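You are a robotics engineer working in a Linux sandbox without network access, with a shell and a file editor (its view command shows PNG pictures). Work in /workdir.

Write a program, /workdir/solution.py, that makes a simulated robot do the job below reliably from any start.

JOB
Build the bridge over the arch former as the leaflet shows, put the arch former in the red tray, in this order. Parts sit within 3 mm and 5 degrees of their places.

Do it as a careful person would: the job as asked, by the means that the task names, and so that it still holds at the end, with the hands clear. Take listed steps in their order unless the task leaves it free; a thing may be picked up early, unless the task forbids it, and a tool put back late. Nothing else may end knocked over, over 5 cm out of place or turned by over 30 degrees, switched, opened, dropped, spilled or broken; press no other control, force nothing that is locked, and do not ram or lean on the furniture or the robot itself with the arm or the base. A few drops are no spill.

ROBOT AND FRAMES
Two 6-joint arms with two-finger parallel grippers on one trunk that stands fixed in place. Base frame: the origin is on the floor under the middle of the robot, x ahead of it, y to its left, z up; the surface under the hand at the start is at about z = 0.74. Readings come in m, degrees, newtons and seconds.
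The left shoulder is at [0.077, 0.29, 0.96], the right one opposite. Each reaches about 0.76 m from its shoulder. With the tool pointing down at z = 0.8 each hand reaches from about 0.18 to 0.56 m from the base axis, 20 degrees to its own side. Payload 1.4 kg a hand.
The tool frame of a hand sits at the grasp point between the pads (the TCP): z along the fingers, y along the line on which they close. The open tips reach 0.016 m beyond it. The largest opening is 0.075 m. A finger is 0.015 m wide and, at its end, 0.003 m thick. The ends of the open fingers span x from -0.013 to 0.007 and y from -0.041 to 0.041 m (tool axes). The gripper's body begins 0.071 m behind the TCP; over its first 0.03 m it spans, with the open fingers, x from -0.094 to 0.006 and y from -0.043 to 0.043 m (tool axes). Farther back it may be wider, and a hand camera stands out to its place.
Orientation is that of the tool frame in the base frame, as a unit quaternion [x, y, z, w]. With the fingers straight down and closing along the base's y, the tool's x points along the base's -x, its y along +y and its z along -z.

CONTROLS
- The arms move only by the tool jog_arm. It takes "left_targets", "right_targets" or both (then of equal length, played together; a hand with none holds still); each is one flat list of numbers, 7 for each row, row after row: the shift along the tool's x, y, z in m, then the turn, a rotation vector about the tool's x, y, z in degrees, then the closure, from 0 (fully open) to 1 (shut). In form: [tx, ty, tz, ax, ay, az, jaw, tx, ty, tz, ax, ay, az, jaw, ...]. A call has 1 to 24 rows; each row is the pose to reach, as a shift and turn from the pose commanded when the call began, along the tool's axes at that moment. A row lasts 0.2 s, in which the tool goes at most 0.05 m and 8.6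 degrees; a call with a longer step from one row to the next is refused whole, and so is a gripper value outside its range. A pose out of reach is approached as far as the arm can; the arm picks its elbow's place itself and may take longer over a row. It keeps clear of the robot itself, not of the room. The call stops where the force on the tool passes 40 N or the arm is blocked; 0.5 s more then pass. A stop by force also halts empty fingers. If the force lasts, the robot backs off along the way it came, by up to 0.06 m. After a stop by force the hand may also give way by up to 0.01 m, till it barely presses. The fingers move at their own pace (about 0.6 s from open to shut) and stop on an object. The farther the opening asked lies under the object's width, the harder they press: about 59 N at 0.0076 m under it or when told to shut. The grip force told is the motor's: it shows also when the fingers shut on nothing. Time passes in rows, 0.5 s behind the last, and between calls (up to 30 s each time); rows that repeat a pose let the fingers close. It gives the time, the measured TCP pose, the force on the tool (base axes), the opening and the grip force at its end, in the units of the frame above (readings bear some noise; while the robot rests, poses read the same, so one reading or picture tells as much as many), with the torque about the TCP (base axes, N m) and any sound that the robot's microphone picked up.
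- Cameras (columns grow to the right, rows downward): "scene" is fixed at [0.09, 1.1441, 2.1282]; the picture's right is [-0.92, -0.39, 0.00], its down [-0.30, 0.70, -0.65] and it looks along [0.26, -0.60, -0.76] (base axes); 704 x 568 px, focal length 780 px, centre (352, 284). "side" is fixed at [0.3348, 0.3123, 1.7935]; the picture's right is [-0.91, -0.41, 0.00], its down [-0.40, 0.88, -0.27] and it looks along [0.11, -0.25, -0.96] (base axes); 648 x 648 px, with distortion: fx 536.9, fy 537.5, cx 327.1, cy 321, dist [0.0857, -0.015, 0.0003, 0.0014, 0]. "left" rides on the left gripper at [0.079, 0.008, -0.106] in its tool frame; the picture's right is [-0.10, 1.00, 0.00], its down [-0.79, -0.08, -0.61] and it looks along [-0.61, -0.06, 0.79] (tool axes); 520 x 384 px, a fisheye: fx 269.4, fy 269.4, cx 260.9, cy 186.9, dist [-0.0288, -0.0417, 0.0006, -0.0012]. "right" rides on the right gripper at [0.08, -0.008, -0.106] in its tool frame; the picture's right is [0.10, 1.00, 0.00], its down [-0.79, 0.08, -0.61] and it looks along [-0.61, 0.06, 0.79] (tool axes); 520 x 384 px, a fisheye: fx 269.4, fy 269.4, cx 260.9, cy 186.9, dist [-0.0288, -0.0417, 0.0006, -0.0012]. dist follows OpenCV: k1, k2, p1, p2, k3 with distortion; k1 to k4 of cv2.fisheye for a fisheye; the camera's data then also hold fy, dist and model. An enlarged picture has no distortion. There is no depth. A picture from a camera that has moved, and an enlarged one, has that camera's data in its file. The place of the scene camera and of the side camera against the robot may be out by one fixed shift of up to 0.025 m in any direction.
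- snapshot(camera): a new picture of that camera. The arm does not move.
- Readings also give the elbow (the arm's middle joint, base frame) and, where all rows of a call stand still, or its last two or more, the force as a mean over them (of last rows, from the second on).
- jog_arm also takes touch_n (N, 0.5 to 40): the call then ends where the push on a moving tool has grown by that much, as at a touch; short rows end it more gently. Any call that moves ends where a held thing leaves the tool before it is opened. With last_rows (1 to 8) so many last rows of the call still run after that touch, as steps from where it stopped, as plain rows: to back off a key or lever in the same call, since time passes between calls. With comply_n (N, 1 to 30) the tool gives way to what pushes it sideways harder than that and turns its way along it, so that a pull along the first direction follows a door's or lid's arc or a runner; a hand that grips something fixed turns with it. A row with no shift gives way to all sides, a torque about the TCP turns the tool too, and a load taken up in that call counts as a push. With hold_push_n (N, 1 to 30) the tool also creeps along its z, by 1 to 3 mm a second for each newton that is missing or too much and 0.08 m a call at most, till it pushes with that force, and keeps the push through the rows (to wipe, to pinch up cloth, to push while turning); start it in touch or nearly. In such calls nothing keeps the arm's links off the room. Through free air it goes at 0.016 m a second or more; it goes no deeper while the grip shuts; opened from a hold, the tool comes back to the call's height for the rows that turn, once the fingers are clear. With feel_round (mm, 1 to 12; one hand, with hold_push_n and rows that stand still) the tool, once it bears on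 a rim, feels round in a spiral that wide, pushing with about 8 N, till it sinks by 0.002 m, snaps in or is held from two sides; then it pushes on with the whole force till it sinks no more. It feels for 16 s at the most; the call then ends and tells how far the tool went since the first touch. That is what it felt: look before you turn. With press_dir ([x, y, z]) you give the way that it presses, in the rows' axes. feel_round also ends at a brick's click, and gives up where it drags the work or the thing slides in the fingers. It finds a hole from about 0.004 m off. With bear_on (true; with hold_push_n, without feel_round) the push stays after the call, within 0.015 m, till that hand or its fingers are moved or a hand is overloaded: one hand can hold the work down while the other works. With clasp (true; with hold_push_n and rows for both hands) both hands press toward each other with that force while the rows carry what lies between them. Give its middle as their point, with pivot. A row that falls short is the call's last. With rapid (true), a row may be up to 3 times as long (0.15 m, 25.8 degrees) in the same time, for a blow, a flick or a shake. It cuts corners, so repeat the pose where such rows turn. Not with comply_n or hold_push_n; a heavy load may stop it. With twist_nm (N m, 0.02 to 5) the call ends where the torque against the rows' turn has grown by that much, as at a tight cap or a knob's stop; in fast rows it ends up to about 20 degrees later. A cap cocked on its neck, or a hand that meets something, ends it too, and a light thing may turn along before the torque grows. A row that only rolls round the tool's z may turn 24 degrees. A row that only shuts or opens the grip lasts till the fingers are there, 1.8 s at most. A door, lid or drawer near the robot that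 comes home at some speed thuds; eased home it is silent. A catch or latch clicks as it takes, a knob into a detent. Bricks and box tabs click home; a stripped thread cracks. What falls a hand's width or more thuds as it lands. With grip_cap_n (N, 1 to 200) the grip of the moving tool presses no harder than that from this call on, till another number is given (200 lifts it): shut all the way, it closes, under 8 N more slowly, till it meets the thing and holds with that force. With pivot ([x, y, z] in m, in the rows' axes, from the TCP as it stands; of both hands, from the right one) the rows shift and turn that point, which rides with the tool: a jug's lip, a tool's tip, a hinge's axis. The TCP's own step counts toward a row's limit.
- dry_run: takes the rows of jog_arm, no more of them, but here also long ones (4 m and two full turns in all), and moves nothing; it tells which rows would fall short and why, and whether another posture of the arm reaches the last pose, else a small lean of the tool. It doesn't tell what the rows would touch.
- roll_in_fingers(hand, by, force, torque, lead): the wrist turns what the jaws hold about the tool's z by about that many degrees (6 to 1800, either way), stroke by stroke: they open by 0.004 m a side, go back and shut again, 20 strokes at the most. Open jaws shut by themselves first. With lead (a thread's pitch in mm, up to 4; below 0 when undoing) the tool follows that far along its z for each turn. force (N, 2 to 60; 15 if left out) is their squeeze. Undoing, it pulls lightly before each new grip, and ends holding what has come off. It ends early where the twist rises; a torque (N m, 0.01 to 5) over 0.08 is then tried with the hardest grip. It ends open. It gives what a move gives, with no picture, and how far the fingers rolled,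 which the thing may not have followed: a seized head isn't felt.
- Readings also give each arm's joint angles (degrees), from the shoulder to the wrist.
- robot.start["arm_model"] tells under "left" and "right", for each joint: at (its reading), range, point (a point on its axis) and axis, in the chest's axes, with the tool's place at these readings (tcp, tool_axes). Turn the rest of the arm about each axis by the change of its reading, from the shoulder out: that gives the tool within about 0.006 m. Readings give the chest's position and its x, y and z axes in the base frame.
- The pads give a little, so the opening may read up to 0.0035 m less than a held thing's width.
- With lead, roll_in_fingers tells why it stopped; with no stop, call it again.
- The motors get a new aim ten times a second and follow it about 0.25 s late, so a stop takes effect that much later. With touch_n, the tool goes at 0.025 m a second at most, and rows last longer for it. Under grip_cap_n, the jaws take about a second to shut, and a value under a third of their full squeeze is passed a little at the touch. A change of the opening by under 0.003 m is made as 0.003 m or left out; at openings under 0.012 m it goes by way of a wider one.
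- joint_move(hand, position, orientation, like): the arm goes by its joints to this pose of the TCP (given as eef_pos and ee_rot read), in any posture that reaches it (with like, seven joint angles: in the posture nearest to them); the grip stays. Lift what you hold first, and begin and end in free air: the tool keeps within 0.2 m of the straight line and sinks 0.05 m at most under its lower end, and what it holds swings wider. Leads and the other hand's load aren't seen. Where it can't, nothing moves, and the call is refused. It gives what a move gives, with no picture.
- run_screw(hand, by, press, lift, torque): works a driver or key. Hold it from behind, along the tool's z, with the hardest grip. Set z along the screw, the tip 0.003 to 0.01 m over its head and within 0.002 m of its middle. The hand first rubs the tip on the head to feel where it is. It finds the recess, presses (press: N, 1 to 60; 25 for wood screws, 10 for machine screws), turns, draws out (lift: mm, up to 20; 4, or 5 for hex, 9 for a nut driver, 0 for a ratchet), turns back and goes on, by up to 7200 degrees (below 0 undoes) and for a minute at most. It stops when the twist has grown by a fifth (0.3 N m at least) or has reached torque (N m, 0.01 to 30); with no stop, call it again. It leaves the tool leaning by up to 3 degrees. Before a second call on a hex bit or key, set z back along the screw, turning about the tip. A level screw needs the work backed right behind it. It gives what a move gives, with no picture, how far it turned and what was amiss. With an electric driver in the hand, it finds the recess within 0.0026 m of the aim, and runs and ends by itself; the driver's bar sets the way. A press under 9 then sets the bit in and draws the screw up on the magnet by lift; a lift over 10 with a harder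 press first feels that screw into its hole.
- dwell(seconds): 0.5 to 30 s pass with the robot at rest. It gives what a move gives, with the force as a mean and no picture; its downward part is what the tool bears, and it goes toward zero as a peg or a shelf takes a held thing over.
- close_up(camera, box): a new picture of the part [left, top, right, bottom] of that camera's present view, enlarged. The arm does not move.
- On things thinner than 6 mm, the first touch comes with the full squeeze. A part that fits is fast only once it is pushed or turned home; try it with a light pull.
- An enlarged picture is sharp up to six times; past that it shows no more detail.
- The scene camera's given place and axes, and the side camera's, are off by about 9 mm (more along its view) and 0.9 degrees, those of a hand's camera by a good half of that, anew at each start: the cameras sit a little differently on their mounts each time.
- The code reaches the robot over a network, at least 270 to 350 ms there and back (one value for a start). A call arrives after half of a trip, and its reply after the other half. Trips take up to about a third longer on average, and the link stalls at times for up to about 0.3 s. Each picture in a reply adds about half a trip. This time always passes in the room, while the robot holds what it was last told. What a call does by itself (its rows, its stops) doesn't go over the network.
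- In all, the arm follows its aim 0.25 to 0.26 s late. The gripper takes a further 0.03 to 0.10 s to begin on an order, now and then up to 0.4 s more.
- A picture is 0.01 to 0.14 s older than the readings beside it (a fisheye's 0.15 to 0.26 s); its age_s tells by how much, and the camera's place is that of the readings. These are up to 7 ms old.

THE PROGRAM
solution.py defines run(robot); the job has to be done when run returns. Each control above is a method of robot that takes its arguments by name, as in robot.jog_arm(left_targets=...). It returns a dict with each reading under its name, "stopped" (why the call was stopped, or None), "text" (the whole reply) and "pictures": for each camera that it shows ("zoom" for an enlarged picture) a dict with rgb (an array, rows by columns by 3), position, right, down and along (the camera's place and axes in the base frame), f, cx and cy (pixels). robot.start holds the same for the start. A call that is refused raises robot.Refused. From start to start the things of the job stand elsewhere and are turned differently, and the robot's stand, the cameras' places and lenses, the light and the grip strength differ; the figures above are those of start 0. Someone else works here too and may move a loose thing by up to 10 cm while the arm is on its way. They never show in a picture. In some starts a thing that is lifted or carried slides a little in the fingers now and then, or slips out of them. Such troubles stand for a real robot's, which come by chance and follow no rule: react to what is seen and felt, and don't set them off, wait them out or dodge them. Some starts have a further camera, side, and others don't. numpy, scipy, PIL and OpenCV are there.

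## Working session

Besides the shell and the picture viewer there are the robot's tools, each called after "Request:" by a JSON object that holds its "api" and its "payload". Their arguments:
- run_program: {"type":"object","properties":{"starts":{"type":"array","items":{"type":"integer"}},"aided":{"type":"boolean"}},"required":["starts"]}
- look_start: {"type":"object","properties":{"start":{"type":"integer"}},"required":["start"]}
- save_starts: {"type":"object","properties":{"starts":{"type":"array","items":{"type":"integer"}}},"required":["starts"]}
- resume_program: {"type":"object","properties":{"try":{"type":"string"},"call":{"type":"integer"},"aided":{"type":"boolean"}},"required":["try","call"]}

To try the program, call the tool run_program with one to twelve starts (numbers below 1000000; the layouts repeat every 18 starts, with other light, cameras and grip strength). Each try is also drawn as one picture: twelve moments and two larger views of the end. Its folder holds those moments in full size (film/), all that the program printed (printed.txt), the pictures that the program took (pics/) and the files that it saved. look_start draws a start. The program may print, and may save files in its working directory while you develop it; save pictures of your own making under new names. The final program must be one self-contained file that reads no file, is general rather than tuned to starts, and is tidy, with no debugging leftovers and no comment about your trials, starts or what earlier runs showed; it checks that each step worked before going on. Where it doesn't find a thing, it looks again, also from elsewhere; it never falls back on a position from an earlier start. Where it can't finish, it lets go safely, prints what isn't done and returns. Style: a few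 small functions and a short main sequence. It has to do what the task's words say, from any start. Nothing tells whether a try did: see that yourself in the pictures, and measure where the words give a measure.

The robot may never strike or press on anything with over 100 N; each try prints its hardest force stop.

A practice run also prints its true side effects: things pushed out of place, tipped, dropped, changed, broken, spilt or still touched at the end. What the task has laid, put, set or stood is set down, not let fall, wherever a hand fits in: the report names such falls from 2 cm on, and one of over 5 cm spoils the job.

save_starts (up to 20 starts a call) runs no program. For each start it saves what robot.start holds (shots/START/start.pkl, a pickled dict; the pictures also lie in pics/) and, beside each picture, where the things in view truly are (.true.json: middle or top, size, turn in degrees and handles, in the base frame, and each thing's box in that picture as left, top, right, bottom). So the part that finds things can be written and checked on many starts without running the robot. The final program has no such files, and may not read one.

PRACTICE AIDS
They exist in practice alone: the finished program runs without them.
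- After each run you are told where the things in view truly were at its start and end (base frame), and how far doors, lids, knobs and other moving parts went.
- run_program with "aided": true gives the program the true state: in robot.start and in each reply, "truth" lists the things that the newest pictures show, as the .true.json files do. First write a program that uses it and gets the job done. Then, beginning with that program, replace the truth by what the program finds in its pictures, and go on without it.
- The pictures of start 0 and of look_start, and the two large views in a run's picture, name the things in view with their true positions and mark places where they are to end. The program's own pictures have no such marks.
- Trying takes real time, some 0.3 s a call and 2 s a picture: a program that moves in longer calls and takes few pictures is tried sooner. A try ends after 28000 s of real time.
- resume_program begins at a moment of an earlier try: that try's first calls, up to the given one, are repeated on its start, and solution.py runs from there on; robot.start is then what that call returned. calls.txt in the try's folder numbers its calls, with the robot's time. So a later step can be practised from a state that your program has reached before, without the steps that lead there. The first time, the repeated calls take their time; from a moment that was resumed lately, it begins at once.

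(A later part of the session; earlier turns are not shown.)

```bash
cd /workdir; cat src/d_arm.py src/f_plan.py
```

```text
# ---------------------------------------------------------------- the arms

LIMITS = np.array([[-100, 64], [-88, 118], [31, 175], [-88, 88], [2, 178], [-118, 118]])
UPPER_ARM, FOREARM, FOREARM_BEND = 264, np.hypot(245, 60), np.degrees(np.arctan2(60, 245))
DOWN = turn(Y, 180)              # fingers down, camera towards the robot
HAND = DOWN @ shift(44, 0, 166.3)
AHEAD = np.array([0.0, 30, 97, 53, 90, 0])
OPEN = 75.0


def frames(side, q):
    """The six joints' frames and the tool's, for joint angles in degrees."""
    q = np.moveaxis(q, -1, 0)
    links = [shift(60, 300 * side, 960) @ turn(Z, -side * q[0]), shift(20) @ turn(Y, q[1]),
             shift(z=UPPER_ARM) @ turn(Y, q[2] - 90), shift(245, 0, 60) @ turn(Y, q[3] - 90),
             shift(z=-74) @ turn(X, side * (q[4] - 90)), turn(Z, side * q[5]), HAND]
    return list(itertools.accumulate(links, np.matmul))


def joint_angles(side, T):
    """The joint angles for tool poses, and how many mm these stay short of full stretch."""
    T = T @ inv(HAND)
    x, y, z = np.moveaxis(T[..., :3, 3] / MM - [60, 300 * side, 960], -1, 0)
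    heading = np.arctan2(y, x) / DEG
    M = turn(Z, -heading) @ T
    pitch, roll, spin = np.arctan2(M[..., 0, 2], M[..., 2, 2]), np.arcsin(-M[..., 1, 2].clip(-1, 1)), np.arctan2(M[..., 1, 0], M[..., 1, 1])
    out, up = np.hypot(x, y) - 20 + 74 * np.sin(pitch), z + 74 * np.cos(pitch)
    stretch = np.hypot(out, up)
    bend = np.arccos(((stretch ** 2 - UPPER_ARM ** 2 - FOREARM ** 2) / (2 * UPPER_ARM * FOREARM)).clip(-1, 1))
    shoulder = (np.arctan2(out, up) - np.arctan2(FOREARM * np.sin(bend), UPPER_ARM + FOREARM * np.cos(bend))) / DEG
    elbow = bend / DEG + FOREARM_BEND
    q = np.stack([-side * heading, shoulder, elbow, pitch / DEG + 180 - shoulder - elbow,
                  side * roll / DEG + 90, side * spin / DEG], -1)
    return q, UPPER_ARM + FOREARM - stretch


def levers(side, q):
    """The joints' places and axes, and the tool's place."""
    F = np.stack(frames(side, q), -3)
    axes = F[..., :6, :3, :3] @ np.array([-side * Z, Y, Y, Y, side * X, side * Z])[..., None]
    return F[..., :6, :3, 3], axes[..., 0], F[..., 6:, :3, 3]


def weight_torques(side, q):
    """Roughly what the arm's own weight puts on each joint, in N m."""
    at, axes, tool = levers(side, q)
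    centres = np.concatenate([(at[..., 1:3, :] + at[..., 2:4, :]) / 2, at[..., 4:5, :], 0.6 * at[..., 4:5, :] + 0.4 * tool], -2)
    weights = np.array([12, 10, 8, 7]) * (np.arange(6)[:, None] <= [1, 2, 3, 5])
    return (np.cross(Z, weights @ centres - weights.sum(1)[:, None] * at) * axes).sum(-1)


def joint_step(side, q, step):
    """The change of the joint angles that, to first order, shifts the tool by a step in mm."""
    at, axes, tool = levers(side, q)
    J = np.concatenate([np.cross(axes, tool - at), axes], -1)
    return np.linalg.solve(J @ np.swapaxes(J, -1, -2) + 1e-4 * np.eye(6), J[..., :3] @ step[..., None] * MM)[..., 0] / DEG


def picture_pose(picture):
    u, _, v = np.linalg.svd(np.array([picture["right"], picture["down"], picture["along"]]).T)
    return pose(picture["position"], u @ v)


class Arm:
    """One arm. It learns how far its tool and camera truly lie from the readings, and is steered in true poses."""

    # The errors: shift of the base (mm), joint offsets (degrees), joint sag (degrees per N m), step of the camera on its mount.
    BASE, OFFSET, SAG, MOUNT = slice(0, 3), slice(3, 9), slice(9, 15), slice(15, 21)
    USUAL = np.r_[[0] * 9, 0, 0.05, 0.1, 0.5, 0.5, 0, [0] * 6]
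    DOUBT = np.array([40, 40, 2, 1.5, 1.5, 1.5, 4, 4, 4, 0.01, 0.1, 0.15, 0.3, 0.4, 0.1, 6, 6, 6, 0.7, 0.7, 0.7])
    DRIFT = np.r_[[0.3] * 3, [0.03] * 6, [0] * 12]

    def __init__(self, robot, name):
        self.robot, self.name, self.side = robot, name, 1 if name == "left" else -1
        self.errors, self.covariance = self.USUAL.copy(), np.diag(self.DOUBT ** 2)
        self.lens = robot.start["pictures"][name]
        self.part, self.held = None, None            # what it holds, and that part's pose in the tool frame
        self.failed = []                             # tool poses at which a grasp went wrong
        self.take(robot.dwell(seconds=0.5))
        self.aim, self.opening = self.read, OPEN
        self.given_mount = inv(self.read) @ picture_pose(robot.snapshot(camera=name)["pictures"][name])

    def take(self, reply):
        self.read = pose(reply[self.name + "_eef_pos"], Rotation.from_quat(reply[self.name + "_ee_rot"]).as_matrix())
        self.width = reply[self.name + "_grip_width"] / MM
        if self.part:
            self.part.T = self.tool @ self.held

    def bent(self, q, errors):
        return q + errors[..., self.OFFSET] + errors[..., self.SAG] * weight_torques(self.side, q)

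    def trim(self, errors):
        """The shift in mm by which the joints make up for their offsets, so that the fingertips read true straight ahead."""
        return between(frames(self.side, self.bent(AHEAD, errors))[-1], frames(self.side, AHEAD)[-1])[..., :3]

    def true_pose(self, read, errors):
        q = joint_angles(self.side, read)[0]
        true = self.bent(q, errors)
        true += joint_step(self.side, true, self.trim(errors))
        return moved(read @ inv(frames(self.side, q)[-1]) @ frames(self.side, true)[-1], errors[..., self.BASE])

    @property
    def tool(self):
        return self.true_pose(self.read, self.errors)

    @property
    def mount(self):
        return moved(self.given_mount, self.errors[self.MOUNT])

    def stretch(self, T):
        """For true poses: the joint readings but for the sag, the true joint angles, and the mm left to the end of reach.

        Near full stretch the elbow cannot make up the trim, and the force reading runs wild.
        """
        true, true_short = joint_angles(self.side, moved(T, -self.errors[self.BASE]))
        q, short = joint_angles(self.side, moved(T, -self.errors[self.BASE] - self.trim(self.errors)))
        outward = short - true_short
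        least = np.maximum(6, abs(outward) / 2 + 1)
        spare = true_short - (2 * least - outward) ** 2 / (4 * least)
        true_short = true_short - np.minimum(spare, 0)
        short = (true_short + outward + np.sqrt(np.maximum(true_short * (true_short + 2 * outward), 0))) / 2
        elbow = FOREARM_BEND + 2 * np.arccos(1 - short / (UPPER_ARM + FOREARM)) / DEG
        q[..., 1:4] += (elbow - q[..., 2])[..., None] * [-0.49, 1, -0.51]
        return q - self.errors[self.OFFSET], true, spare

    def room(self, T):
        """How many degrees or mm the true poses T leave to the joints' limits and to the end of reach."""
        *q, spare = self.stretch(T)
        inside = np.minimum(np.array(q) - LIMITS[:, 0] + [0, 0, 99, 0, 0, 0], LIMITS[:, 1] - np.array(q))
        return np.minimum(spare, inside.min((0, -1)) - 1)

    def effort(self, T, least=2):
        """How awkward it is to work at the true poses T; endless where they leave less than the least room."""
        room = np.minimum(self.room(T), self.room(shift(z=20) @ T) + 1)
        cost = 0.3 * np.clip(9 - room, 0, None) + 2 * (1 + T[:, 2, 2]) + 3 * np.clip(-T[:, 2, 0], 0, None) ** 2
        cost += 0.5 * np.clip(5 - self.trunk_room(T), 0, None)
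        for failed in self.failed:
            cost += 8 * (abs(T - failed) < [0.3, 0.3, 0.3, 20 * MM]).all((1, 2))
        return np.where(room > least, cost, np.inf)

    def joints(self, T):
        """The joint readings that put the tool truly at T, or as near as they can."""
        aim = T
        for _ in range(3):
            q = self.stretch(aim)[0]
            q = np.clip(q - self.errors[self.SAG] * weight_torques(self.side, q), *LIMITS.T)
            aim = moved(aim, between(self.true_pose(frames(self.side, q)[-1], self.errors), T)[..., :3].clip(-4, 4))
        return q

    def learn(self, predict, fit):
        """Kalman update of the errors from a fit; predict tells for given errors where its shape should have shown."""
        noise = np.linalg.inv(fit.information + np.eye(6) * 1e-4) + np.diag([0.2, 0.2, 0.2, 0.05, 0.05, 0.05]) ** 2
        errors, self.covariance = self.errors, self.covariance + np.diag(self.DRIFT ** 2)
        for _ in range(3):
            steps = between(fit.T, predict(errors + np.vstack([np.zeros(21), np.eye(21) * 0.01])))
            H = (steps[1:] - steps[0]).T / 0.01
            play = H[:, self.OFFSET] * 0.1
            gain = self.covariance @ H.T @ np.linalg.inv(H @ self.covariance @ H.T + noise + play @ play.T)
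            errors = self.errors + gain @ (H @ (errors - self.errors) - steps[0])
        self.errors, self.covariance = errors, self.covariance - gain @ H @ self.covariance

    def learn_landmark(self, T, fit):
        read = self.read
        self.learn(lambda e: fit.view.T @ inv(self.true_pose(read, e) @ moved(self.given_mount, e[:, self.MOUNT])) @ T, fit)

    def learn_mount(self, fit):
        self.learn(lambda e: fit.view.T @ inv(moved(self.given_mount, e[:, self.MOUNT])), fit)

    def body(self, T, width, load=()):
        """The hand at the pose T, with what it carries (bodies in the tool frame)."""
        pitch = frames(self.side, joint_angles(self.side, T)[0])[3] @ shift(z=-74)
        return Body.joined([Body.joined([*fingers(width), PALM, CAMERA, *load]).at(T), WRIST.at(pitch)])

    def trunk_room(self, T):
        """How many mm the hand's camera and its body stay beyond the zone round the trunk that the robot keeps free."""
        ahead = apply(T, np.array([[120, 0, -140], [-20, 0, -60]]) * MM)[..., 0] / MM - self.errors[0] - self.trim(self.errors)[0]
        return (ahead - [135, 240]).min(-1)

    def blockers(self):
        return [body.at(self.tool) for body in fingers(self.width) + [PALM]]

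    def look(self, points, border=12):
        """An enlarged picture of the points."""
        lens = self.lens
        K = np.array([[lens["f"], 0, lens["cx"]], [0, lens["fy"], lens["cy"]], [0, 0, 1]])
        seen = apply(inv(self.tool @ self.mount), points)
        seen[:, 2] = np.maximum(seen[:, 2], MM)
        pixels = cv2.fisheye.projectPoints(seen[None], np.zeros(3), np.zeros(3), K, np.array(lens["dist"]))[0][0]
        frame = np.array([lens["cx"], lens["cy"]]) + np.array([[-180], [180]])
        low, high = np.clip([pixels.min(0) - border, pixels.max(0) + border], *frame)
        half = max((high - low).max() / 2, 45)
        middle = np.clip((low + high) / 2, frame[0] + half, frame[1] - half)
        part = np.r_[middle - half, middle + half].round().astype(int).tolist()
        for _ in range(4):       # a picture lags behind its readings, so it only counts once the arm is at rest
            picture = self.robot.close_up(camera=self.name, box=part)["pictures"]["zoom"]
            before, self.read = self.read, picture_pose(picture) @ inv(self.given_mount)
            if max(apart(before, self.read) * np.array([1, 3])) < 0.8:
                break
            trace("restless", between(before, self.read))
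        return View(picture, self.tool @ self.mount)

    def play(self, poses, openings, touching=False, **options):
        """Sends poses (as read) and openings (mm) as rows.

        Rows count from the commanded pose, which the robot does not tell: `aim` tracks it, and in free air the readings correct it.
        """
        openings = np.broadcast_to(openings, len(poses))
        for first in range(0, len(poses), 24):
            part = slice(first, first + 24)
            steps = between(np.eye(4), inv(self.aim) @ poses[part]) * [MM, MM, MM, 1, 1, 1]
            rows = np.column_stack([steps, np.clip(1 - openings[part] / OPEN, 0, 1)])
            reply = self.robot.jog_arm(**{self.name + "_targets": rows.ravel().tolist()}, **options)
            self.take(reply)
            self.aim, self.opening = poses[part][-1], openings[part][-1]
            if reply["stopped"] or "out of reach" in reply["text"]:
                self.aim = self.read
                if "left the tool" in reply["text"]:
                    self.part = None
                raise Trouble(f"the {self.name} arm did not get there: {reply['stopped'] or 'out of reach'}")
        lag = between(self.aim, self.read)
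        if not touching:
            if max(abs(lag * [1, 1, 1, 3, 3, 3])) > 2:
                trace("LAG", lag, len(poses), joint_angles(self.side, self.aim)[0].round())
            self.aim = moved(self.aim, lag / 2)

    def follow(self, waypoints, pace=44.0, **options):
        """Goes by the joints through the waypoints (joint angles), at most `pace` mm a row, and eases in and out."""
        path = [joint_angles(self.side, self.aim)[0], *waypoints]
        fine = np.vstack([path[0]] + [np.linspace(a, b, 41)[1:] for a, b in zip(path, path[1:])])
        T = frames(self.side, fine)[-1]
        distance, angle = apart(T[:-1], T[1:])
        rows = np.max([distance / pace, angle / min(7.5, pace / 2), abs(np.diff(fine, axis=0)).max(1) / min(8, pace)], 0)
        way = np.r_[0, np.cumsum(rows + 1e-6)]
        speed = np.minimum(np.arange(1, way[-1] + 4.5), np.arange(1, way[-1] + 4.5)[::-1] * 0.75 - 0.75).clip(0, 3)
        marks = np.cumsum(np.r_[speed, 0, 0]) / speed.sum() * way[-1]
        q = np.column_stack([np.interp(marks, way, joint) for joint in fine.T])
        self.play(frames(self.side, q)[-1], self.opening, **options)

    def move(self, T, pace=10.0, **options):
        """Goes straight to the true pose T."""
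        here = self.true_pose(self.aim, self.errors)
        self.follow(self.joints(moved(here, np.outer(np.arange(1, 7) / 6, between(here, T)))), pace, **options)

    def settle(self, T, axes=(1, 1, 1)):
        """Goes to T and makes up, along the given axes, for what the joints' friction leaves it short."""
        lag = np.zeros(3)
        for _ in range(3):
            self.aim = moved(self.aim, 0.6 * lag.clip(-2.5, 2.5))
            self.move(T, pace=2.5, touching=True)
            lag = between(self.aim, self.read)[:3] * axes
            trace("  settle", lag)
            if np.linalg.norm(lag * [1, 1, 0.4]) < 0.7:
                break

    def grip(self, opening, rows=1, **options):
        self.play(np.repeat(self.aim[None], rows, 0), np.linspace(self.opening, opening, rows + 1)[1:], **options)


# ---------------------------------------------------------------- ways to hold, lay down and fit the parts

class Part:
    def __init__(self, kind, T):
        self.kind, self.shape, self.T = kind, SHAPES[kind], T
        self.site, self.touch_ups = None, 0          # its place on the plate once it is built in; how often it was set right

    @property
    def body(self):
        return self.shape.body.at(self.T)

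    @property
    def middle(self):
        return apply(self.T, self.shape.middle)


# Pairs of faces to grip: the closing axis, the width, the points for the fingertips, and a cost.
GRIPS = {
    "former": [(Y, 22, [(-42, 0, 11), (-60, 0, 11), (-72, 0, 11)], 1), (X, 40, [(0, 0, 40), (0, 28, 30), (0, -28, 30)], 0)],
    "abutment": [(X, 44, [(0, 3, 19), (0, 12, 24)], 0), (Y, 65.4, [(0, 0, 15)], 5), (Z, 39.2, [(0, 0, 19.6)], 3)],
    "stone": [(X, 44, [(0, 0, 11), (0, 0, 15)], 0), (Z, 26, [(0, 0, 13), (8, 0, 13)], 2), (Y, 31, [(0, 0, 18), (0, 0, 22)], 4)],
    "pier": [(X, 44, [(0, 0, 32), (0, 0, 42)], 0.5), (Y, 25.8, [(0, 0, 30), (0, 0, 42)], 0)],
    "deck": [(X, 50, [(0, y, z) for y in (-90, -60, -30, 30, 60, 90) for z in (4, 7)], 0)],
    "lamp": [(X, 14, [(0, 0, 45)], 0), (X, 18, [(0, 0, 5)], 3)],
}
# The ways a part can lie, as the direction in its own frame that points down.
RESTS = {
    "former": [-Z, X],
    "abutment": [-Z, X, -X, Y, -Y, (0, -0.45, 0.89), (0, -0.29, 0.96)],
    "stone": [-Z, Z, (0, 0.986, -0.168), X],
    "pier": [-Z, X, Y],
    "deck": [-Z],
    "lamp": [-Z, (1, 0, 0.035)],
    "tray": [-Z],
    "plate": [-Z],
}
GRIPS["keystone"], RESTS["keystone"] = GRIPS["stone"], RESTS["stone"]
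SPARE = 16.0                     # how much wider than a part the fingers open round it


def symmetries(kind):
    return turn(Z, np.arange(0, 360, {"former": 360, "abutment": 360, "lamp": 22.5}.get(kind, 180)))


def resting(kind, down):
    """The pose of a part that lies with this direction down, its middle over the origin."""
    T = pose(rotation=Rotation.align_vectors([-Z], [down])[0].as_matrix())
    x, y, _ = apply(T, SHAPES[kind].middle)
    return pose((-x, -y, -apply(T, SHAPES[kind].body.corners)[:, 2].min())) @ T


@functools.cache
def grasps(kind):
    """Tool poses in a part's frame, with their widths and costs."""
    found = []
    for axis, width, points, cost in GRIPS[kind]:
        onto = turn(Z, 90) if axis is X else turn(X, 90) if axis is Z else np.eye(4)
        for (rank, point), lean, flip in itertools.product(enumerate(points), range(0, 360, 6), (0, 180)):
            G = shift(*point) @ onto @ turn(Y, lean) @ turn(Z, flip) @ DOWN @ shift(2, 0, -16)
            hand = Body.joined(fingers(width + 6) + [PALM, CAMERA]).at(G)
            if hand.gap(SHAPES[kind].body) > 0.9:
                off_middle = np.linalg.norm(np.cross(axis, shift(*point)[:3, 3] - SHAPES[kind].middle)) / MM
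                found.append((G, width, cost + off_middle / 30))
    return tuple(map(np.array, zip(*found)))


def upward(T):
    """The direction in which the open fingers of a hand at T slide off a part."""
    return unit(Z - T[2, 1] * T[:3, 1])


def tipped(T, degrees):
    """A part of the bridge, tipped towards the robot about its near edge."""
    return pivoted(T, T[:3, 3] - 22 * MM * X, Y, -degrees)


def twisted(part, degrees):
    """The pose that a part takes when fingers that close askew square it up: on the bridge it tips, elsewhere it turns."""
    if part.T[2, 3] > PLATE_Z + 20 * MM:
        return tipped(part.T, abs(degrees))
    return pivoted(part.T, part.middle, Z, degrees)


class Move:
    """A part taken up with one grasp (its index among `grasps`) and put down at `goal`."""

    def __init__(self, arm, part, twist, symmetry, index):
        self.arm, self.part, self.twist, self.symmetry = arm, part, twist, symmetry
        self.grasp, self.width = grasps(part.kind)[0][index], grasps(part.kind)[1][index]
        self.opening = OPEN if twist else min(OPEN, self.width + SPARE)
        self.goal, self.last, self.in_the_way, self.hands = None, False, [], []

    @property
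    def tool(self):
        return twisted(self.part, self.twist) @ self.symmetry @ self.grasp


class Planner:
    """Finds the cheapest way from some parts to some goals, over regrasps on the table where no single grasp does it."""

    HAND_CORNERS = np.vstack([b.corners for b in fingers(50) + [PALM, CAMERA]])
    REGRASP, CLEARING = 10.0, 25.0

    def __init__(self, arms, fixed, loose):
        self.arms, self.loose = arms, loose
        bodies = [fixed] + [part.body for part in loose]
        self.obstacles = Body.joined(bodies)
        self.first_solid = np.cumsum([0] + [len(b.corner_counts) for b in bodies[:-1]])

    def reach_costs(self, kind, poses):
        """For each pose of the part, the cost of each arm's grasps as far as reach and the table's top decide it."""
        G, _, base = grasps(kind)
        up = np.einsum("ni,gij->ngj", poses[:, 2], G)
        lowest = functools.reduce(np.minimum, (up[..., :3] @ corner for corner in self.HAND_CORNERS)) + up[..., 3]
        n, g = np.nonzero((lowest > TABLE_Z + MM) & (up[..., 2] < 0.1) & (abs(up[..., 1]) < 0.4))
        T = poses[n] @ G[g]
        costs = np.full((len(poses), len(self.arms), len(G)), np.inf)
        for a, arm in enumerate(self.arms):
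            costs[n, a, g] = base[g] + arm.effort(T)
        return costs.reshape(len(poses), -1)

    def crowding(self, hand, part):
        """The cost of the hand being where it is, and the loose parts that would have to go first."""
        gaps = np.minimum.reduceat(hand.gaps(self.obstacles), self.first_solid)
        others = [(gap, other) for gap, other in zip(gaps[1:], self.loose) if other is not part]
        in_the_way = [other for gap, other in others if gap < 3]
        tightest = min([gaps[0] + 3] + [gap for gap, _ in others if gap >= 3])
        return np.inf if gaps[0] < 1 else 0.6 * max(0, 9 - tightest) + self.CLEARING * len(in_the_way), in_the_way

    def first_move(self, parts, goals, goal_costs, stages, twists=(0,)):
        kind = parts[0].kind
        G, widths, _ = grasps(kind)
        starts = list(itertools.product(parts, twists, symmetries(kind)))
        poses = np.concatenate([[twisted(part, twist) @ S for part, twist, S in starts], goals, stages])
        costs = self.reach_costs(kind, poses)
        at_start, at_goal, at_stage = np.split(costs, np.cumsum([len(starts), len(goals)]))
        at_start += np.array([[abs(twist)] for _, twist, _ in starts])
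        at_goal += goal_costs[:, None]
        checked = {}
        while way := self.cheapest(at_start, at_goal, at_stage):
            (start, k), (goal, _) = way[:2]
            move = Move(self.arms[k // len(G)], *starts[start], k % len(G))
            if all(key in checked for key in way):
                move.goal, move.last = poses[goal], len(way) == 2
                move.hands = [checked[key][0] for key in way]
                move.in_the_way = [other for key in way for other in checked[key][1]]
                return move
            for node, k in set(way) - set(checked):
                arm, g = self.arms[k // len(G)], k % len(G)
                opening = move.opening if node == start else min(OPEN, widths[g] + SPARE)
                hand = arm.body(poses[node] @ G[g], [widths[g], opening])
                extra, in_the_way = self.crowding(hand, move.part)
                if node == start and move.twist and arm.body(move.tool, OPEN).gap(move.part.body) < 2:
                    extra = np.inf
                costs[node, k] += extra
                checked[node, k] = hand, in_the_way

    def cheapest(self, at_start, at_goal, at_stage):
        """The (pose, grasp) pairs at which the part is taken up and put down on the cheapest way."""
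        holding, lying = [at_goal.min(0)], []
        for _ in range(3 if len(at_stage) else 0):
            if (at_start + holding[-1]).min() < self.REGRASP * len(holding):
                break
            lying.append(self.REGRASP + (at_stage + holding[-1]).min(1))
            holding.append((at_stage + lying[-1][:, None]).min(0))
        totals = np.array([at_start + h for h in holding])
        if not np.isfinite(totals.min()):
            return None
        regrasps, start, k = np.unravel_index(totals.argmin(), totals.shape)
        way = [(start, k)]
        for level in reversed(range(regrasps)):
            stage = (at_stage[:, k] + lying[level]).argmin()
            node = len(at_start) + len(at_goal) + stage
            way.append((node, k))
            k = (at_stage[stage] + holding[level]).argmin()
            way.append((node, k))
        return way + [(len(at_start) + at_goal[:, k].argmin(), k)]
```

```bash
cd /workdir; cat src/g_cell.py src/h_hands.py src/j_job.py
```

```text
# ---------------------------------------------------------------- the table and what is known to stand on it

CELL = 4.0                       # mm, the grain of maps of the table


def footprint(body, origin, size):
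    """A map, with rows along y, of where the body's lower solids stand."""
    cells = np.zeros(size, np.uint8)
    for solid in body.solids():
        if solid[:, 2].min() < TABLE_Z + 70 * MM:
            cv2.fillConvexPoly(cells, cv2.convexHull(((solid[:, :2] / MM - origin) / CELL).round().astype(np.int32)), 1)
    return cells


class Cell:
    def __init__(self, robot):
        self.robot, self.arms = robot, [Arm(robot, name) for name in ("left", "right")]
        self.plate, self.parts = None, []

    def of_kind(self, kind):
        return [part for part in self.parts if part.kind == kind]

    def built(self):
        return [part for part in self.parts if part.site is not None]

    def loose(self):
        return [part for part in self.parts if part.site is None and part.kind != "tray"]

    def place(self, site):
        return self.plate.T @ site.T

    def bodies(self, without=None):
        return [part.body for part in [self.plate] + self.parts if part and part is not without]

    def fixed(self, without=None):
        """The table, the plate, the leaflet behind it, the tray and the bridge as far as it stands."""
        parts = [part for part in [self.plate] + self.built() + self.of_kind("tray") if part is not without]
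        return Body.joined([TABLE, LEAFLET.at(self.plate.T)] + [part.body for part in parts])

    def bridge(self, without=None):
        """The plate with what is built on it, as one shape."""
        return Shape([(colour, apply(inv(self.plate.T) @ part.T, corners) / MM) for part in [self.plate] + self.built()
                      if part is not without for colour, corners in part.shape.solids], self.plate.shape.lines)

    def stages(self, part, downs, avoid=()):
        """Roomy poses for laying the part on the table: some well-spread ones for each yaw and each direction that is to point down."""
        x0, y0, _ = self.plate.T[:3, 3] / MM
        x, y = np.meshgrid(np.arange(max(x0 - 280, 220), 620, CELL), np.arange(y0 - 460, y0 + 460, CELL))
        taken = footprint(Body.joined(self.bodies(without=part) + list(avoid)), (x[0, 0], y[0, 0]), x.shape)
        room = cv2.distanceTransform(1 - taken, cv2.DIST_L2, 3) * CELL
        stages = []
        for down, yaw in itertools.product(downs, range(0, 360, 15)):
            T = turn(Z, yaw) @ resting(part.kind, down)
            least = cv2.erode(room, footprint(part.shape.body.at(T), (-38 * CELL, -38 * CELL), (77, 77)), borderValue=0)
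            merit = np.where(least > 14, np.minimum(least, 50) - abs(y - y0) / 25 - abs(x - 400) / 25, -np.inf)
            for _ in range(10):
                if np.isfinite(merit.max()):
                    best = np.unravel_index(merit.argmax(), merit.shape)
                    stages.append(shift(x[best], y[best], TABLE_Z / MM) @ T)
                    merit[np.hypot(x - x[best], y - y[best]) < 70] = -np.inf
        return np.reshape(stages, (-1, 4, 4))

    def easiest(self, arms, tools, costs, opening, part, least=2, bulk=0):
        """The arm and the index of the tool pose that cost least, among those that leave the hand clear of all but the part.

        The hand behind the fingers needs `bulk` mm more. Gives None where there is no such pose.
        """
        obstacles = Body.joined([self.fixed(without=part)] + [other.body for other in self.loose() if other is not part])
        costs = np.array([costs + arm.effort(tools, least) for arm in arms])
        for a, i in zip(*np.unravel_index(np.argsort(costs, None)[:np.isfinite(costs).sum()], costs.shape)):
            gaps = obstacles.gaps(arms[a].body(tools[i], opening))
            if min(gaps.min(), gaps[6 * np.size(opening):].min() - bulk) > least / 2:
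                return arms[a], i
        return None


# ---------------------------------------------------------------- going about, taking up and letting go

RAISE = np.array([0, -1, 0, 1, 0, 0])
LYING = (5, 5, 1.5, 0.7, 0.7, 5)                  # how far a part on the table may be from where it was last seen


def go(cell, arm, T):
    """Takes the hand to T by the joints, as high as it needs to keep clear of all things; a load stays low, lest it fall far."""
    floor = TABLE.at(shift(z=6 if arm.part else 60))
    obstacles = Body.joined([floor, LEAFLET.at(cell.plate.T), *cell.bodies(without=arm.part)] if cell.plate else [floor])
    load = [arm.part.shape.body.at(arm.held)] if arm.part else []
    start, end = joint_angles(arm.side, arm.aim)[0], arm.joints(T)

    @functools.cache
    def leg(a, b):
        far = apart(*frames(arm.side, np.array([a, b]))[-1])
        length = far[0] + 2 * far[1]
        q = np.linspace(a, b, int(length / 25) + 3)
        gaps = [arm.body(tool, arm.width, load).gap(obstacles) for tool in arm.true_pose(frames(arm.side, q)[-1], arm.errors)]
        cramped = np.clip(-arm.trunk_room(frames(arm.side, q)[-1]), 0, None)
        return length * (1 + np.mean(np.clip(25 - np.array(gaps), 0, None) ** 2 + cramped ** 2) / 10)

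    def raised(q, degrees):
        return tuple(np.clip(q + RAISE * degrees, *LIMITS.T))

    ways = [[tuple(start), raised(start, a), raised(end, b), tuple(end)] for a, b in itertools.product((0, 3, 7, 13, 24), repeat=2)]
    arm.follow(min(ways, key=lambda way: sum(map(leg, way, way[1:])))[1:])


def park(cell, arm):
    parking = shift(290, 500 * arm.side, 1000) @ turn(Z, 40 * arm.side) @ DOWN
    if apart(arm.tool, parking)[0] > 60:
        go(cell, arm, parking)


def travel(cell, arm, T):
    """Goes to T once the other arm is out of the way."""
    park(cell, next(other for other in cell.arms if other is not arm))
    go(cell, arm, T)


def backed(T, distance):
    return pose(upward(T) * distance * MM) @ T


def lookalikes(part):
    """For each way that a part can lie, the poses that are most like its present one."""
    ground = pose([*part.middle[:2], part.body.corners[:, 2].min()])
    for down in RESTS[part.kind]:
        poses = ground @ turn(Z, np.arange(0, 360, 5)) @ resting(part.kind, down)
        distances = np.linalg.norm(apply(poses, part.shape.body.corners)[:, :, None] - part.body.corners, axis=3)
        yield from poses[distances.min(2).mean(1).argmin() - np.array([0, 36])]


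def find_again(cell, arm, part):
    """Updates a lying part's pose from a close look, which also shows whether it lies on another face than was thought."""
    view, blockers = arm.look(part.body.corners, 25), arm.blockers() + cell.bodies(without=part)
    fit = Fit(part.shape, part.T, view, LYING, blockers)
    if fit.score < 0.7 and part in cell.loose():
        other = max((Fit(part.shape, T, view, LYING, blockers) for T in lookalikes(part)), key=lambda other: other.score)
        fit = other if other.score > max(fit.score + 0.1, 0.58) else fit
    note("lying", part, fit)
    if fit.score < (0.33 if part.kind == "tray" else 0.45):
        raise Trouble(f"the {part.kind} is not where it was seen")
    part.T = fit.T


def check_grip(move):
    if not -5 < move.arm.width - move.width < 3:
        raise Trouble(f"the fingers are {move.arm.width:.0f} mm apart, which does not suit the {move.part.kind}")


def check_hold(cell, move, view):
    """Measures how the held part sits in the fingers."""
    arm, part = move.arm, move.part
    fit = best_fit(part.shape, arm.tool @ arm.held, view, (1.5, 1.5), arm.blockers() + cell.bodies(without=part))
    note("held", part, fit)
    if fit.score < 0.4:
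        raise Trouble(f"the {part.kind} does not show in the fingers")
    part.T, arm.held = fit.T, inv(arm.tool) @ fit.T


def close_on(cell, move, force=200):
    """Brings the fingers round the part and shuts them. Gives False where the part turns out to lie otherwise than planned."""
    arm, part, planned = move.arm, move.part, move.tool
    arm.opening = move.opening
    travel(cell, arm, backed(move.tool, 50))
    for distance in (16, 0):
        find_again(cell, arm, part)
        if (np.array(apart(planned, move.tool)) > 8).any():
            return False
        arm.move(backed(move.tool, distance), pace=8 if distance else 4)
        if apart(arm.tool, backed(move.tool, distance))[0] > 5:
            raise Trouble(f"the fingers met something on their way to the {part.kind}")
    arm.grip(0, touching=True, grip_cap_n=force)
    if not -5 < arm.width - move.width < 3:
        let_go(arm, move.opening)
        raise Trouble(f"the fingers did not close flat on the {part.kind}")
    arm.part, arm.held = part, inv(arm.tool) @ move.tool @ inv(move.grasp)
    return True


def let_go(arm, opening):
    """Opens the fingers and lifts them clear."""
    arm.part = None
    arm.grip(opening, rows=4, touching=True)
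    arm.move(backed(arm.tool, 45), pace=6)


def set_down(arm, goal, opening):
    arm.move(shift(z=-1.5) @ goal @ inv(arm.held), pace=5, touching=True)
    arm.part.T = goal
    let_go(arm, opening)


def lay_down(cell, move):
    """Lays the held part at the move's goal, on the table or in the tray."""
    arm = move.arm
    travel(cell, arm, shift(z=35) @ move.goal @ inv(arm.held))
    check_grip(move)
    check_hold(cell, move, arm.look(move.part.body.corners, 20))
    if move.last:
        tray = cell.of_kind("tray")[0]
        before = tray.T
        find_again(cell, arm, tray)
        move.goal = tray.T @ inv(before) @ move.goal
    tool = move.goal @ inv(arm.held)
    if not cell.easiest([arm], tool[None], 0, [arm.width, move.opening], move.part, least=-2):
        raise Trouble(f"the {move.part.kind} sits too far askew in the fingers")
    set_down(arm, move.goal, move.opening)


def put_aside(cell, arm):
    """Lays whatever the fingers hold on a free spot of the table, the way it hangs."""
    part, opening = arm.part, min(OPEN, arm.width + SPARE)
    stages = cell.stages(part, [-part.T[2, :3]])
    hand = apply(stages @ inv(arm.held), Planner.HAND_CORNERS)[..., 2].min(-1)
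    stages = shift(z=np.clip((TABLE_Z - hand) / MM + 3, 0, None)) @ stages
    choice = cell.easiest([arm], stages @ inv(arm.held), apart(stages, part.T)[0] / 100, opening, part)
    if not choice:
        raise Trouble(f"there is no room to lay the {part.kind} down")
    travel(cell, arm, shift(z=35) @ stages[choice[1]] @ inv(arm.held))
    set_down(arm, stages[choice[1]], opening)


# ---------------------------------------------------------------- the bridge, in the leaflet's order

Site = collections.namedtuple("Site", "rank kind T")
SITES = [Site(rank, *entry) for rank, entry in enumerate([
    ("former", np.eye(4)),
    *(("abutment", shift(0, 99.5 * s, -6) @ turn(Z, 90 - 90 * s)) for s in (1, -1)),
    *(("stone", shift(z=-12.6) @ turn(X, angle * s) @ shift(z=73.2)) for angle in (54, 36, 18) for s in (1, -1)),
    ("keystone", shift(z=60.6)),
    *(("pier", shift(0, 117.4 * s, 33.4)) for s in (1, -1)),
    ("deck", shift(z=88.8)),
    ("lamp", shift(z=97.5))])]
TILTS = {"abutment": range(3, 18, 2), "stone": range(0, 23, 2), "keystone": range(0, 23, 2), "deck": range(0, 23, 2)}


def goals_for(kind, T):
    """Poses for letting go of a part whose place is T, and their costs.

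    Far from the robot the hand cannot close along x, so a part goes in near edge first; a stone at the crown can also be
    held by its upper edges and slide the last few mm.
    """
    tilts = np.array(TILTS.get(kind, [0]))
    goals, costs = tipped(T, tilts), tilts * (tilts / 6 if kind == "abutment" else 1.0)
    if "stone" in kind and T[2, 2] > 0.9:
        drops = np.arange(8, 15, 2)
        goals, costs = np.concatenate([goals, T @ shift(z=drops)]), np.r_[costs, drops]
    return (goals[:, None] @ symmetries(kind)).reshape(-1, 4, 4), np.repeat(costs, len(symmetries(kind)))


def plan(cell, parts, goals, costs, patience=2):
    """The next move on the way to the goals; it takes another part aside where that one is in the way."""
    planner = Planner(cell.arms, cell.fixed(without=parts[0]), cell.loose())
    for rests, twist in ((1, 0), (1, 30), (4, 42)):
        twists = range(-twist, twist + 1, 6) if parts[0].site is None else [0]
        move = planner.first_move(parts, goals, costs, cell.stages(parts[0], RESTS[parts[0].kind][:rests]), twists)
        if move:
            break
    else:
        raise Trouble(f"no grasp takes the {parts[0].kind} there")
    if not move.in_the_way:
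        return move
    if not patience:
        raise Trouble(f"the {move.in_the_way[0].kind} is in the way")
    return plan_aside(cell, move.in_the_way[0], move.hands + [move.part.shape.body.at(move.goal)], patience - 1)


def rests_for(part):
    return RESTS[part.kind][:1 if part.T[2, 2] > 0.9 else None]


def plan_aside(cell, part, avoid=(), patience=2):
    stages = cell.stages(part, rests_for(part), [*avoid, part.body])
    if not len(stages):
        raise Trouble(f"there is no room to lay the {part.kind} aside")
    move = plan(cell, [part], stages, apart(stages, part.T)[0] / 100, patience)
    move.last = False
    return move


def walled_in(cell, part):
    """Whether the bridge will bar the way to the part by the time that it is needed."""
    if part.kind == "former" or part.middle[0] < cell.plate.middle[0] or part.middle[2] > PLATE_Z + 25 * MM:
        return False
    if abs(part.middle[1] - cell.plate.middle[1]) > 0.3:
        return False
    needed = max(site.rank for site in SITES if site.kind == part.kind)
    bridge = [SHAPES[site.kind].body.at(cell.place(site)) for site in SITES[:needed]]
    stages = cell.stages(part, rests_for(part))
    return not Planner(cell.arms, Body.joined([cell.fixed()] + bridge), []).first_move([part], stages, np.zeros(len(stages)), stages[:0])
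```

```bash
cd /workdir; cat src/k_check.py src/l_build.py src/m_main.py
```

```text
# ---------------------------------------------------------------- checking the bridge and setting it right

SEATED = (2, 1, 0.7, 0.7, 0.7, 1)                 # how far a part that went in well may be from its place


def surroundings(cell, site):
    return apply(cell.place(site), np.vstack([box((-45, 45), (-55, 55), (-20, 20)) * MM, SHAPES[site.kind].body.corners]))


def sight_bridge(cell, arm, view, without=None):
    """The step from where the bridge is mapped to where this arm sees it from here."""
    others = [part.body for part in cell.parts if part.site is None or part is without]
    fit = best_fit(cell.bridge(without), cell.plate.T, view, (2, 0.5), arm.blockers() + others)
    note("bridge", cell.plate, fit)
    if fit.score < (0.35 if apart(fit.T, cell.plate.T)[0] < 7 else 0.5):
        raise Trouble("the bridge does not show where it stood")
    if fit.count > 150 and fit.score > 0.5:
        arm.learn_landmark(cell.plate.T, fit)
    before, view.T = view.T, arm.tool @ arm.mount
    return view.T @ inv(before) @ fit.T @ inv(cell.plate.T)


def miss(cell, part):
    """How far a built part's middle lies from its place, and how the part is turned."""
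    middle = pose(part.shape.middle)
    return between(cell.place(part.site) @ middle, part.T @ middle) * [1, 1, 1, 1, 1, part.kind != "lamp"]


def seated(cell, part):
    """Whether a part bears on what it should. The stones and the former can still slide across the bridge."""
    limits = {"former": (99, 3, 3, 3, 3, 4), "stone": (99, 2.3, 2, 4.5, 3.5, 4), "keystone": (99, 2.3, 2, 4.5, 3.5, 4),
              "abutment": (2.5, 2.5, 2, 2.5, 2.5, 3)}.get(part.kind, (3, 3, 3.5, 4, 4, 4))
    return (abs(miss(cell, part)) < limits).all()


def misfits(cell):
    return [part for part in cell.built() if not seated(cell, part) or "stone" in part.kind and abs(miss(cell, part)[0]) > 2]


def review(cell, arm, parts, doubted=None):
    """Measures where built parts sit, and gives those that should show there and do not."""
    view = arm.look(np.vstack([surroundings(cell, part.site) for part in parts]))
    seen, unseen = sight_bridge(cell, arm, view, without=doubted), []
    for part in parts:
        place, blockers = cell.place(part.site), [body.at(seen) for body in cell.bodies(without=part)]
        guess = part.T if seated(cell, part) else place
        fit = best_fit(part.shape, seen @ guess, view, SEATED, arm.blockers() + blockers, (1, 3, 8))
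        note("built", part, fit)
        if fit.score < 0.45 or fit.count < 40:
            unseen += [part] * (fit.count >= 40 or part is doubted)
            continue
        part.T = inv(seen) @ fit.T
        trace("SITS", label(part), miss(cell, part), round(fit.score, 2), fit.count, seated(cell, part))
        if seated(cell, part):
            free = (1, 1, 0, 0, 0, 1) if part.kind == "former" else ("stone" in part.kind, 0, 0, 0, 0, 0)
            part.T = moved(place, miss(cell, part) * free)
    truth(cell)
    return unseen


def look_closer(cell, part):
    """Measures a built part from other sides; forgets it where it does not show from any."""
    arm = cell.arms[0 if part.middle[1] > 0 else 1]
    for lean, yaw in ((30, 0), (15, 50), (50, 20)):
        look_over(cell, arm, part.middle / MM, lean, yaw, distance=210)
        if not review(cell, arm, [part], part):
            return
    trace("LOST", label(part))
    cell.parts.remove(part)


def check_work(cell, arm, part):
    """Measures a part that the hand has just left, and the stones beside it."""
    near = [other for other in cell.built() if "stone" in other.kind and 0 < np.linalg.norm(other.middle - part.middle) < 40 * MM]
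    if part in review(cell, arm, [part] + near, part):
        look_closer(cell, part)


def inspect(cell):
    """Measures all that is built, each half with the arm on its side."""
    for arm in cell.arms:
        parts = [part for part in cell.built() if part.site.T[1, 3] * arm.side >= 0]
        if parts:
            look_over(cell, arm, apply(cell.plate.T, np.array([0, 55 * arm.side, 60]) * MM) / MM, 25, 15, distance=250)
            for part in review(cell, arm, parts):
                trace("UNSEEN", label(part))
                look_closer(cell, part)


def push(cell, part, point, direction):
    """Pushes a stone to its place with the shut fingertips, at a point of it (mm); tells whether a hand could get at it."""
    place, tips = cell.place(part.site), Body.joined(fingers(0))
    stone, run_up = part.shape.body.at(place), 5 - miss(cell, part)[:3] @ direction

    def setback(T):
        """How far the tool at T has to stay back for the fingers just to touch the stone in its place."""
        return next((d for d in np.arange(0, 25, 0.25) if tips.at(moved(T, -d * direction)).gap(stone) > 0), 99)

    leans, yaws = np.mgrid[0:91:10, -90:91:30].reshape(2, -1)
    tools = pose(apply(place, np.array(point) * MM)) @ turn(Y, -leans) @ turn(Z, yaws) @ DOWN @ shift(z=-16)
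    setbacks = np.array([setback(T) for T in tools])
    tools = moved(tools, -np.outer(setbacks, direction))
    choice = cell.easiest(cell.arms, tools, np.where(setbacks < 25, setbacks / 3 + abs(yaws) / 90, np.inf), 0, part, bulk=6)
    if not choice:
        return False
    arm, end = choice[0], tools[choice[1]]
    trace("PUSH", label(part), miss(cell, part), direction, arm.name, leans[choice[1]], yaws[choice[1]], setbacks[choice[1]])
    ready, arm.opening = moved(end, -run_up * direction), 0
    travel(cell, arm, ready @ shift(z=-35))
    arm.move(sight_bridge(cell, arm, arm.look(surroundings(cell, part.site))) @ ready, pace=5)
    seen = sight_bridge(cell, arm, arm.look(surroundings(cell, part.site)), without=part)
    arm.settle(seen @ end, abs(direction))
    arm.move(seen @ ready, pace=4)
    arm.move(seen @ ready @ shift(z=-35), pace=6)
    arm.grip(OPEN)
    check_work(cell, arm, part)
    return True


def set_right(cell, part):
    """Measures a part that seems out of place once more, and tries the gentlest remedy; the last is to take it up anew."""
    part.touch_ups += 1
    look_closer(cell, part)
    if part not in misfits(cell):
        return
    off = miss(cell, part)
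    distance, angle = np.linalg.norm(off.reshape(2, 3), axis=1)
    if "stone" in part.kind and seated(cell, part):
        if push(cell, part, *(((-22, 0, 11), X) if off[0] < 0 else ((22, 0, 18), -X))) or distance < 2.8:
            return
    elif "stone" in part.kind and distance < 7 and angle < 12 and part.touch_ups < 3:
        if push(cell, part, (0, 0, 25.8), -cell.place(part.site)[:3, 2]):
            return
    bears = any(other.body.gap(part.body) < 3 for other in cell.built() if other.site.rank > part.site.rank)
    if not bears and cell.of_kind("former")[0] in cell.built():
        trace("REPICK", label(part))
        part.site = None


def touch_up(cell):
    """Sets right, the worst first, what is out of place on the bridge."""
    while wrong := [part for part in misfits(cell) if part.touch_ups < 5]:
        keep(cell)
        set_right(cell, max(wrong, key=lambda part: np.linalg.norm(miss(cell, part)[:3])))


# ---------------------------------------------------------------- building

SEARCH = [(0, 0, 0), (0, 0, 0), (2, 0, 0), (-2, 0, 0), (0, 2, 0), (0, -2, 0), (0, 0, 0.9), (0, 0, -0.9)]     # x, y, yaw


def way_in(site, goal):
    """The poses by which a part goes the last bit: the first is just clear of what it meets, the last is where it is let go."""
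    kind, outward, tilt = site.kind, np.sign(site.T[1, 3]), np.degrees(np.arcsin(abs(goal[2, 0])))
    if kind == "abutment":       # the near inner corner dips into the pocket and slides up against its walls; then the rest follows
        corner = apply(goal, np.array([-22 * outward, -32.7, 0]) * MM)
        steep = pivoted(goal, corner, Y, min(0, tilt - 5))
        dipped = pivoted(steep, corner, X, 3.5 * outward)
        return [shift(x, y * outward, z) @ T for x, y, z, T in ((2.2, 2.2, 10, dipped), (2.2, 2.2, 1.5, dipped), (-3, -3, 1.5, dipped),
                                                                (-3, -2, 0.5, steep), (-1.5, -0.5, -1, goal))]
    if "stone" in kind:          # a tipped stone kicks back as it falls flat; a sloping one leans on the steeper face that bears it
        x, y = 0.6 + min(0.16 * tilt, 3), outward * (36 - np.degrees(np.arccos(site.T[2, 2]))) / 30
        return [shift(x, 0, 6 if outward else 8) @ goal, shift(x, y, 1) @ goal]
    if kind == "former":         # it must not come down on the stop strip
        return [shift(-1.5, 0, 8) @ goal, shift(-1, 0, 0) @ goal]
    return [shift(z=14 if kind == "lamp" else 12) @ goal, shift(z=-2) @ goal]


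def sight_load(cell, move, site, known=None):
    """Measures the held part in the fingers, and sights the bridge unless the deck hides it."""
    arm, part = move.arm, move.part
    check_grip(move)
    view = arm.look(np.vstack([part.body.corners, surroundings(cell, site)]), 20)
    seen = known if known is not None and part.kind == "deck" else sight_bridge(cell, arm, view)
    check_hold(cell, move, view)
    return seen


def choose_goal(cell, move, site):
    """The pose for letting go that suits best how the part sits in the fingers."""
    arm, (goals, costs) = move.arm, goals_for(site.kind, cell.place(site))
    room = np.array([arm.room(np.array(way_in(site, goal)) @ inv(arm.held)).min() for goal in goals])
    costs = np.where(apart(goals, move.goal)[1] < 30, costs + 10 * np.clip(1 - room, 0, None), np.inf)
    choice = cell.easiest([arm], goals @ inv(arm.held), costs, [move.width, move.opening], move.part, least=0.4)
    if not choice:
        raise Trouble(f"the {site.kind} sits too far askew in the fingers")
    trace("  goal", between(cell.place(site), goals[choice[1]]), room[choice[1]])
    return goals[choice[1]]


def insert(cell, move, site, goal, seen):
    """Brings the held part home; where it stays proud, it is tried again a little to the side."""
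    arm, part, way = move.arm, move.part, way_in(site, goal)
    for x, y, yaw in SEARCH:
        arm.move(seen @ way[0] @ inv(arm.held), pace=6)
        seen = sight_load(cell, move, site, seen)
        trace("hover miss", between(seen @ way[0], part.T))
        first, *rest = [moved(seen @ T, [x, y, 0, 0, 0, yaw]) @ inv(arm.held) for T in way]
        arm.settle(first)
        for T in rest:
            arm.move(T, pace=2.5, touching=True)
            trace("  lag", between(arm.aim, arm.read))
        seen = sight_load(cell, move, site, seen)
        proud = (part.body.corners - part.shape.body.at(seen @ goal).corners)[:, 2].max() / MM
        trace("end miss", between(seen @ way[-1], part.T), round(proud, 1))
        if "stone" in part.kind or proud < (6 if part.kind == "deck" else 4):
            break
    else:
        raise Trouble(f"the {part.kind} does not go in")
    axes = np.array([part.kind in ("stone", "keystone", "former"), part.kind == "former", 0])
    off = between(part.T, seen @ way[-1])[:3] * axes
    if np.linalg.norm(off) > 0.5:
        arm.aim = arm.read
        arm.settle(moved(arm.tool, off), axes)


def build_in(cell, move, site):
    """Sets the held part in its place on the bridge and looks whether it sits there."""
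    arm, part = move.arm, move.part
    beside = shift(-70, 0, 30) if part.kind == "deck" else shift(z=35)
    travel(cell, arm, beside @ move.goal @ inv(arm.held))
    seen = sight_load(cell, move, site)
    try:
        insert(cell, move, site, choose_goal(cell, move, site), seen)
        let_go(arm, move.opening)
    finally:
        if not arm.part:         # set down, or slipped out above its place
            part.site, part.T = site, cell.place(site)
    check_work(cell, arm, part)


def carry_out(cell, move, site=None):
    """Takes the move's part up, and builds it in at the site or lays it down."""
    trace("MOVE", describe(move))
    move.arm.failed.append(move.tool)
    if close_on(cell, move):
        move.arm.move(shift(z=30) @ move.arm.tool, pace=6)
        check_grip(move)
        if move.last and site is not None:
            build_in(cell, move, site)
        else:
            lay_down(cell, move)
    move.arm.failed.pop()


def fill(cell, site):
    """Does the next move towards having a part at the site."""
    kind = site.kind
    place = SHAPES[kind].body.at(cell.place(site))
    there = sorted((part for part in cell.loose() if part.body.gap(place) < 0), key=lambda part: -part.middle[2])
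    aside = [part for part in there[:1] if part.kind != kind] or [part for part in cell.loose() if walled_in(cell, part)]
    if aside:
        carry_out(cell, plan_aside(cell, aside[0]))
    else:
        parts = there[:1] or [part for part in cell.loose() if part.kind == kind]
        carry_out(cell, plan(cell, parts, *goals_for(kind, cell.place(site))), site)


def empty_sites(cell, sites):
    return [site for site in sites if not any(part.site is site for part in cell.parts)]


def build(cell, sites):
    """Fills the sites in their order, and looks over the whole at the end."""
    inspected = False
    for _ in range(50):
        touch_up(cell)
        if missing(cell):
            survey(cell)
        keep(cell)
        if empty := empty_sites(cell, sites):
            fill(cell, empty[0])
        elif inspected:
            return
        else:
            inspect(cell)
            inspected = True
    raise Trouble("the building makes no headway")


# ---------------------------------------------------------------- taking the former away

DRAW = (0, 3, 6, 9, 12, 16, 20, 25, 30, 36, 44, 68)       # mm out from under the arch, step by step


def draw_out(cell):
    """Slides the former out by its handle.

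    The grip is so light that it stays flat on the plate, and the camera keeps it midway between the stones.
    """
    former = cell.of_kind("former")[0]
    keep(cell)
    if former.site is None:
        return
    place, (x, y, *_) = cell.place(former.site), miss(cell, former)
    planner = Planner(cell.arms, cell.fixed(without=former), cell.loose())
    move = planner.first_move([former], place @ shift([-DRAW[-1]]), np.zeros(1), np.zeros((0, 4, 4)))
    if not move:
        raise Trouble("no grasp draws the former out")
    trace("MOVE", describe(move), move.grasp[:3, 3] / MM)
    arm, former.touch_ups = move.arm, former.touch_ups + 1
    if not close_on(cell, move, force=2 + 3 * former.touch_ups):
        raise Trouble("the former's handle is not where it was seen")
    try:
        for out in [out for out in DRAW if out > -x - 3]:
            view = arm.look(surroundings(cell, former.site))
            seen = sight_bridge(cell, arm, view, without=former)
            check_hold(cell, move, view)
            trace("DRAW", between(seen @ place, former.T), between(arm.aim, arm.read)[:3])
            truth(cell)
            step = between(former.T, seen @ place @ shift(min(x, -out), y / 2)) * [1, 0.8, 0, 0, 0, 0.5]
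            arm.move(moved(former.T, step) @ inv(former.T) @ arm.true_pose(arm.aim, arm.errors), pace=4, touching=True)
    finally:
        let_go(arm, move.opening)
    find_again(cell, arm, former)
    if miss(cell, former)[0] > -55:
        raise Trouble("the former has not come out")
    former.site = None


def check_bridge(cell):
    """Makes sure that the bridge stands without the former."""
    inspect(cell)
    for part in cell.built():
        part.touch_ups = 0
    touch_up(cell)


def in_tray(cell):
    former, tray = cell.of_kind("former")[0], cell.of_kind("tray")[0]
    corners = apply(inv(tray.T), former.body.corners) / MM
    return (abs(corners[:, :2]) < [94, 79]).all() and corners[:, 2].min() < 10


def put_away(cell):
    """Lays the former in the tray, and looks from above whether it lies there."""
    former, tray = cell.of_kind("former")[0], cell.of_kind("tray")[0]
    inside = turn(Z, np.arange(0, 360, 10)) @ shift(16, 0, 4)
    spare = (np.array([91, 76]) - abs(apply(inside, former.shape.body.corners)[..., :2]).max(1) / MM).min(1)
    for _ in range(8):
        keep(cell)
        if not in_tray(cell):
            carry_out(cell, plan(cell, [former], tray.T @ inside[spare > 4], 0.4 * np.clip(10 - spare[spare > 4], 0, None)))
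            continue
        arm = cell.arms[0 if tray.middle[1] > 0 else 1]
        look_over(cell, arm, tray.middle / MM, 15, distance=280)
        for part in (tray, former):
            find_again(cell, arm, part)
        if in_tray(cell):
            return
    raise Trouble("the former does not get into the tray")


# ---------------------------------------------------------------- the job

def free_hands(cell):
    """Lifts both hands, lays down what they hold and opens them."""
    for arm in cell.arms:
        with contextlib.suppress(Trouble):
            arm.move(backed(arm.tool, 30), pace=6)
        if arm.part and arm.width > 2:
            put_aside(cell, arm)
        arm.part = None
        arm.grip(OPEN)


def get_bearings(cell):
    for arm in cell.arms:
        calibrate(cell, arm)
    survey(cell)


def persevere(cell, step):
    """Does a step; after trouble it frees the hands, finds everything anew and goes on."""
    for attempt in range(8):
        try:
            if attempt:
                free_hands(cell)
            if attempt and step is not get_bearings:
                inspect(cell)
                survey(cell)
            return step(cell)
        except (Trouble, cell.robot.Refused) as trouble:
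            trace("TROUBLE", trouble)
            last = trouble
    raise Trouble(last)


STEPS = {
    "finding the parts": get_bearings,
    "building the arch": functools.partial(build, sites=SITES[:-4]),
    "setting piers, deck and lamp": functools.partial(build, sites=SITES),
    "drawing the former out": draw_out,
    "checking the bridge": check_bridge,
    "putting the former in the tray": put_away,
}


def do_job(cell, first=0):
    for done, step in list(enumerate(STEPS.values()))[first:]:
        try:
            trace("STEP", done)
            persevere(cell, step)
        except Trouble as trouble:
            print(f"Not done: {', '.join(list(STEPS)[done:])}. The trouble: {trouble}.")
            break
    else:
        wrong = [part.kind for part in misfits(cell) + empty_sites(cell, SITES[1:])]
        print(f"Not in place: {', '.join(wrong)}." if wrong else "The bridge stands and the former lies in the tray.")
    with contextlib.suppress(Trouble, cell.robot.Refused):
        free_hands(cell)
        for arm in cell.arms:
            park(cell, arm)
```

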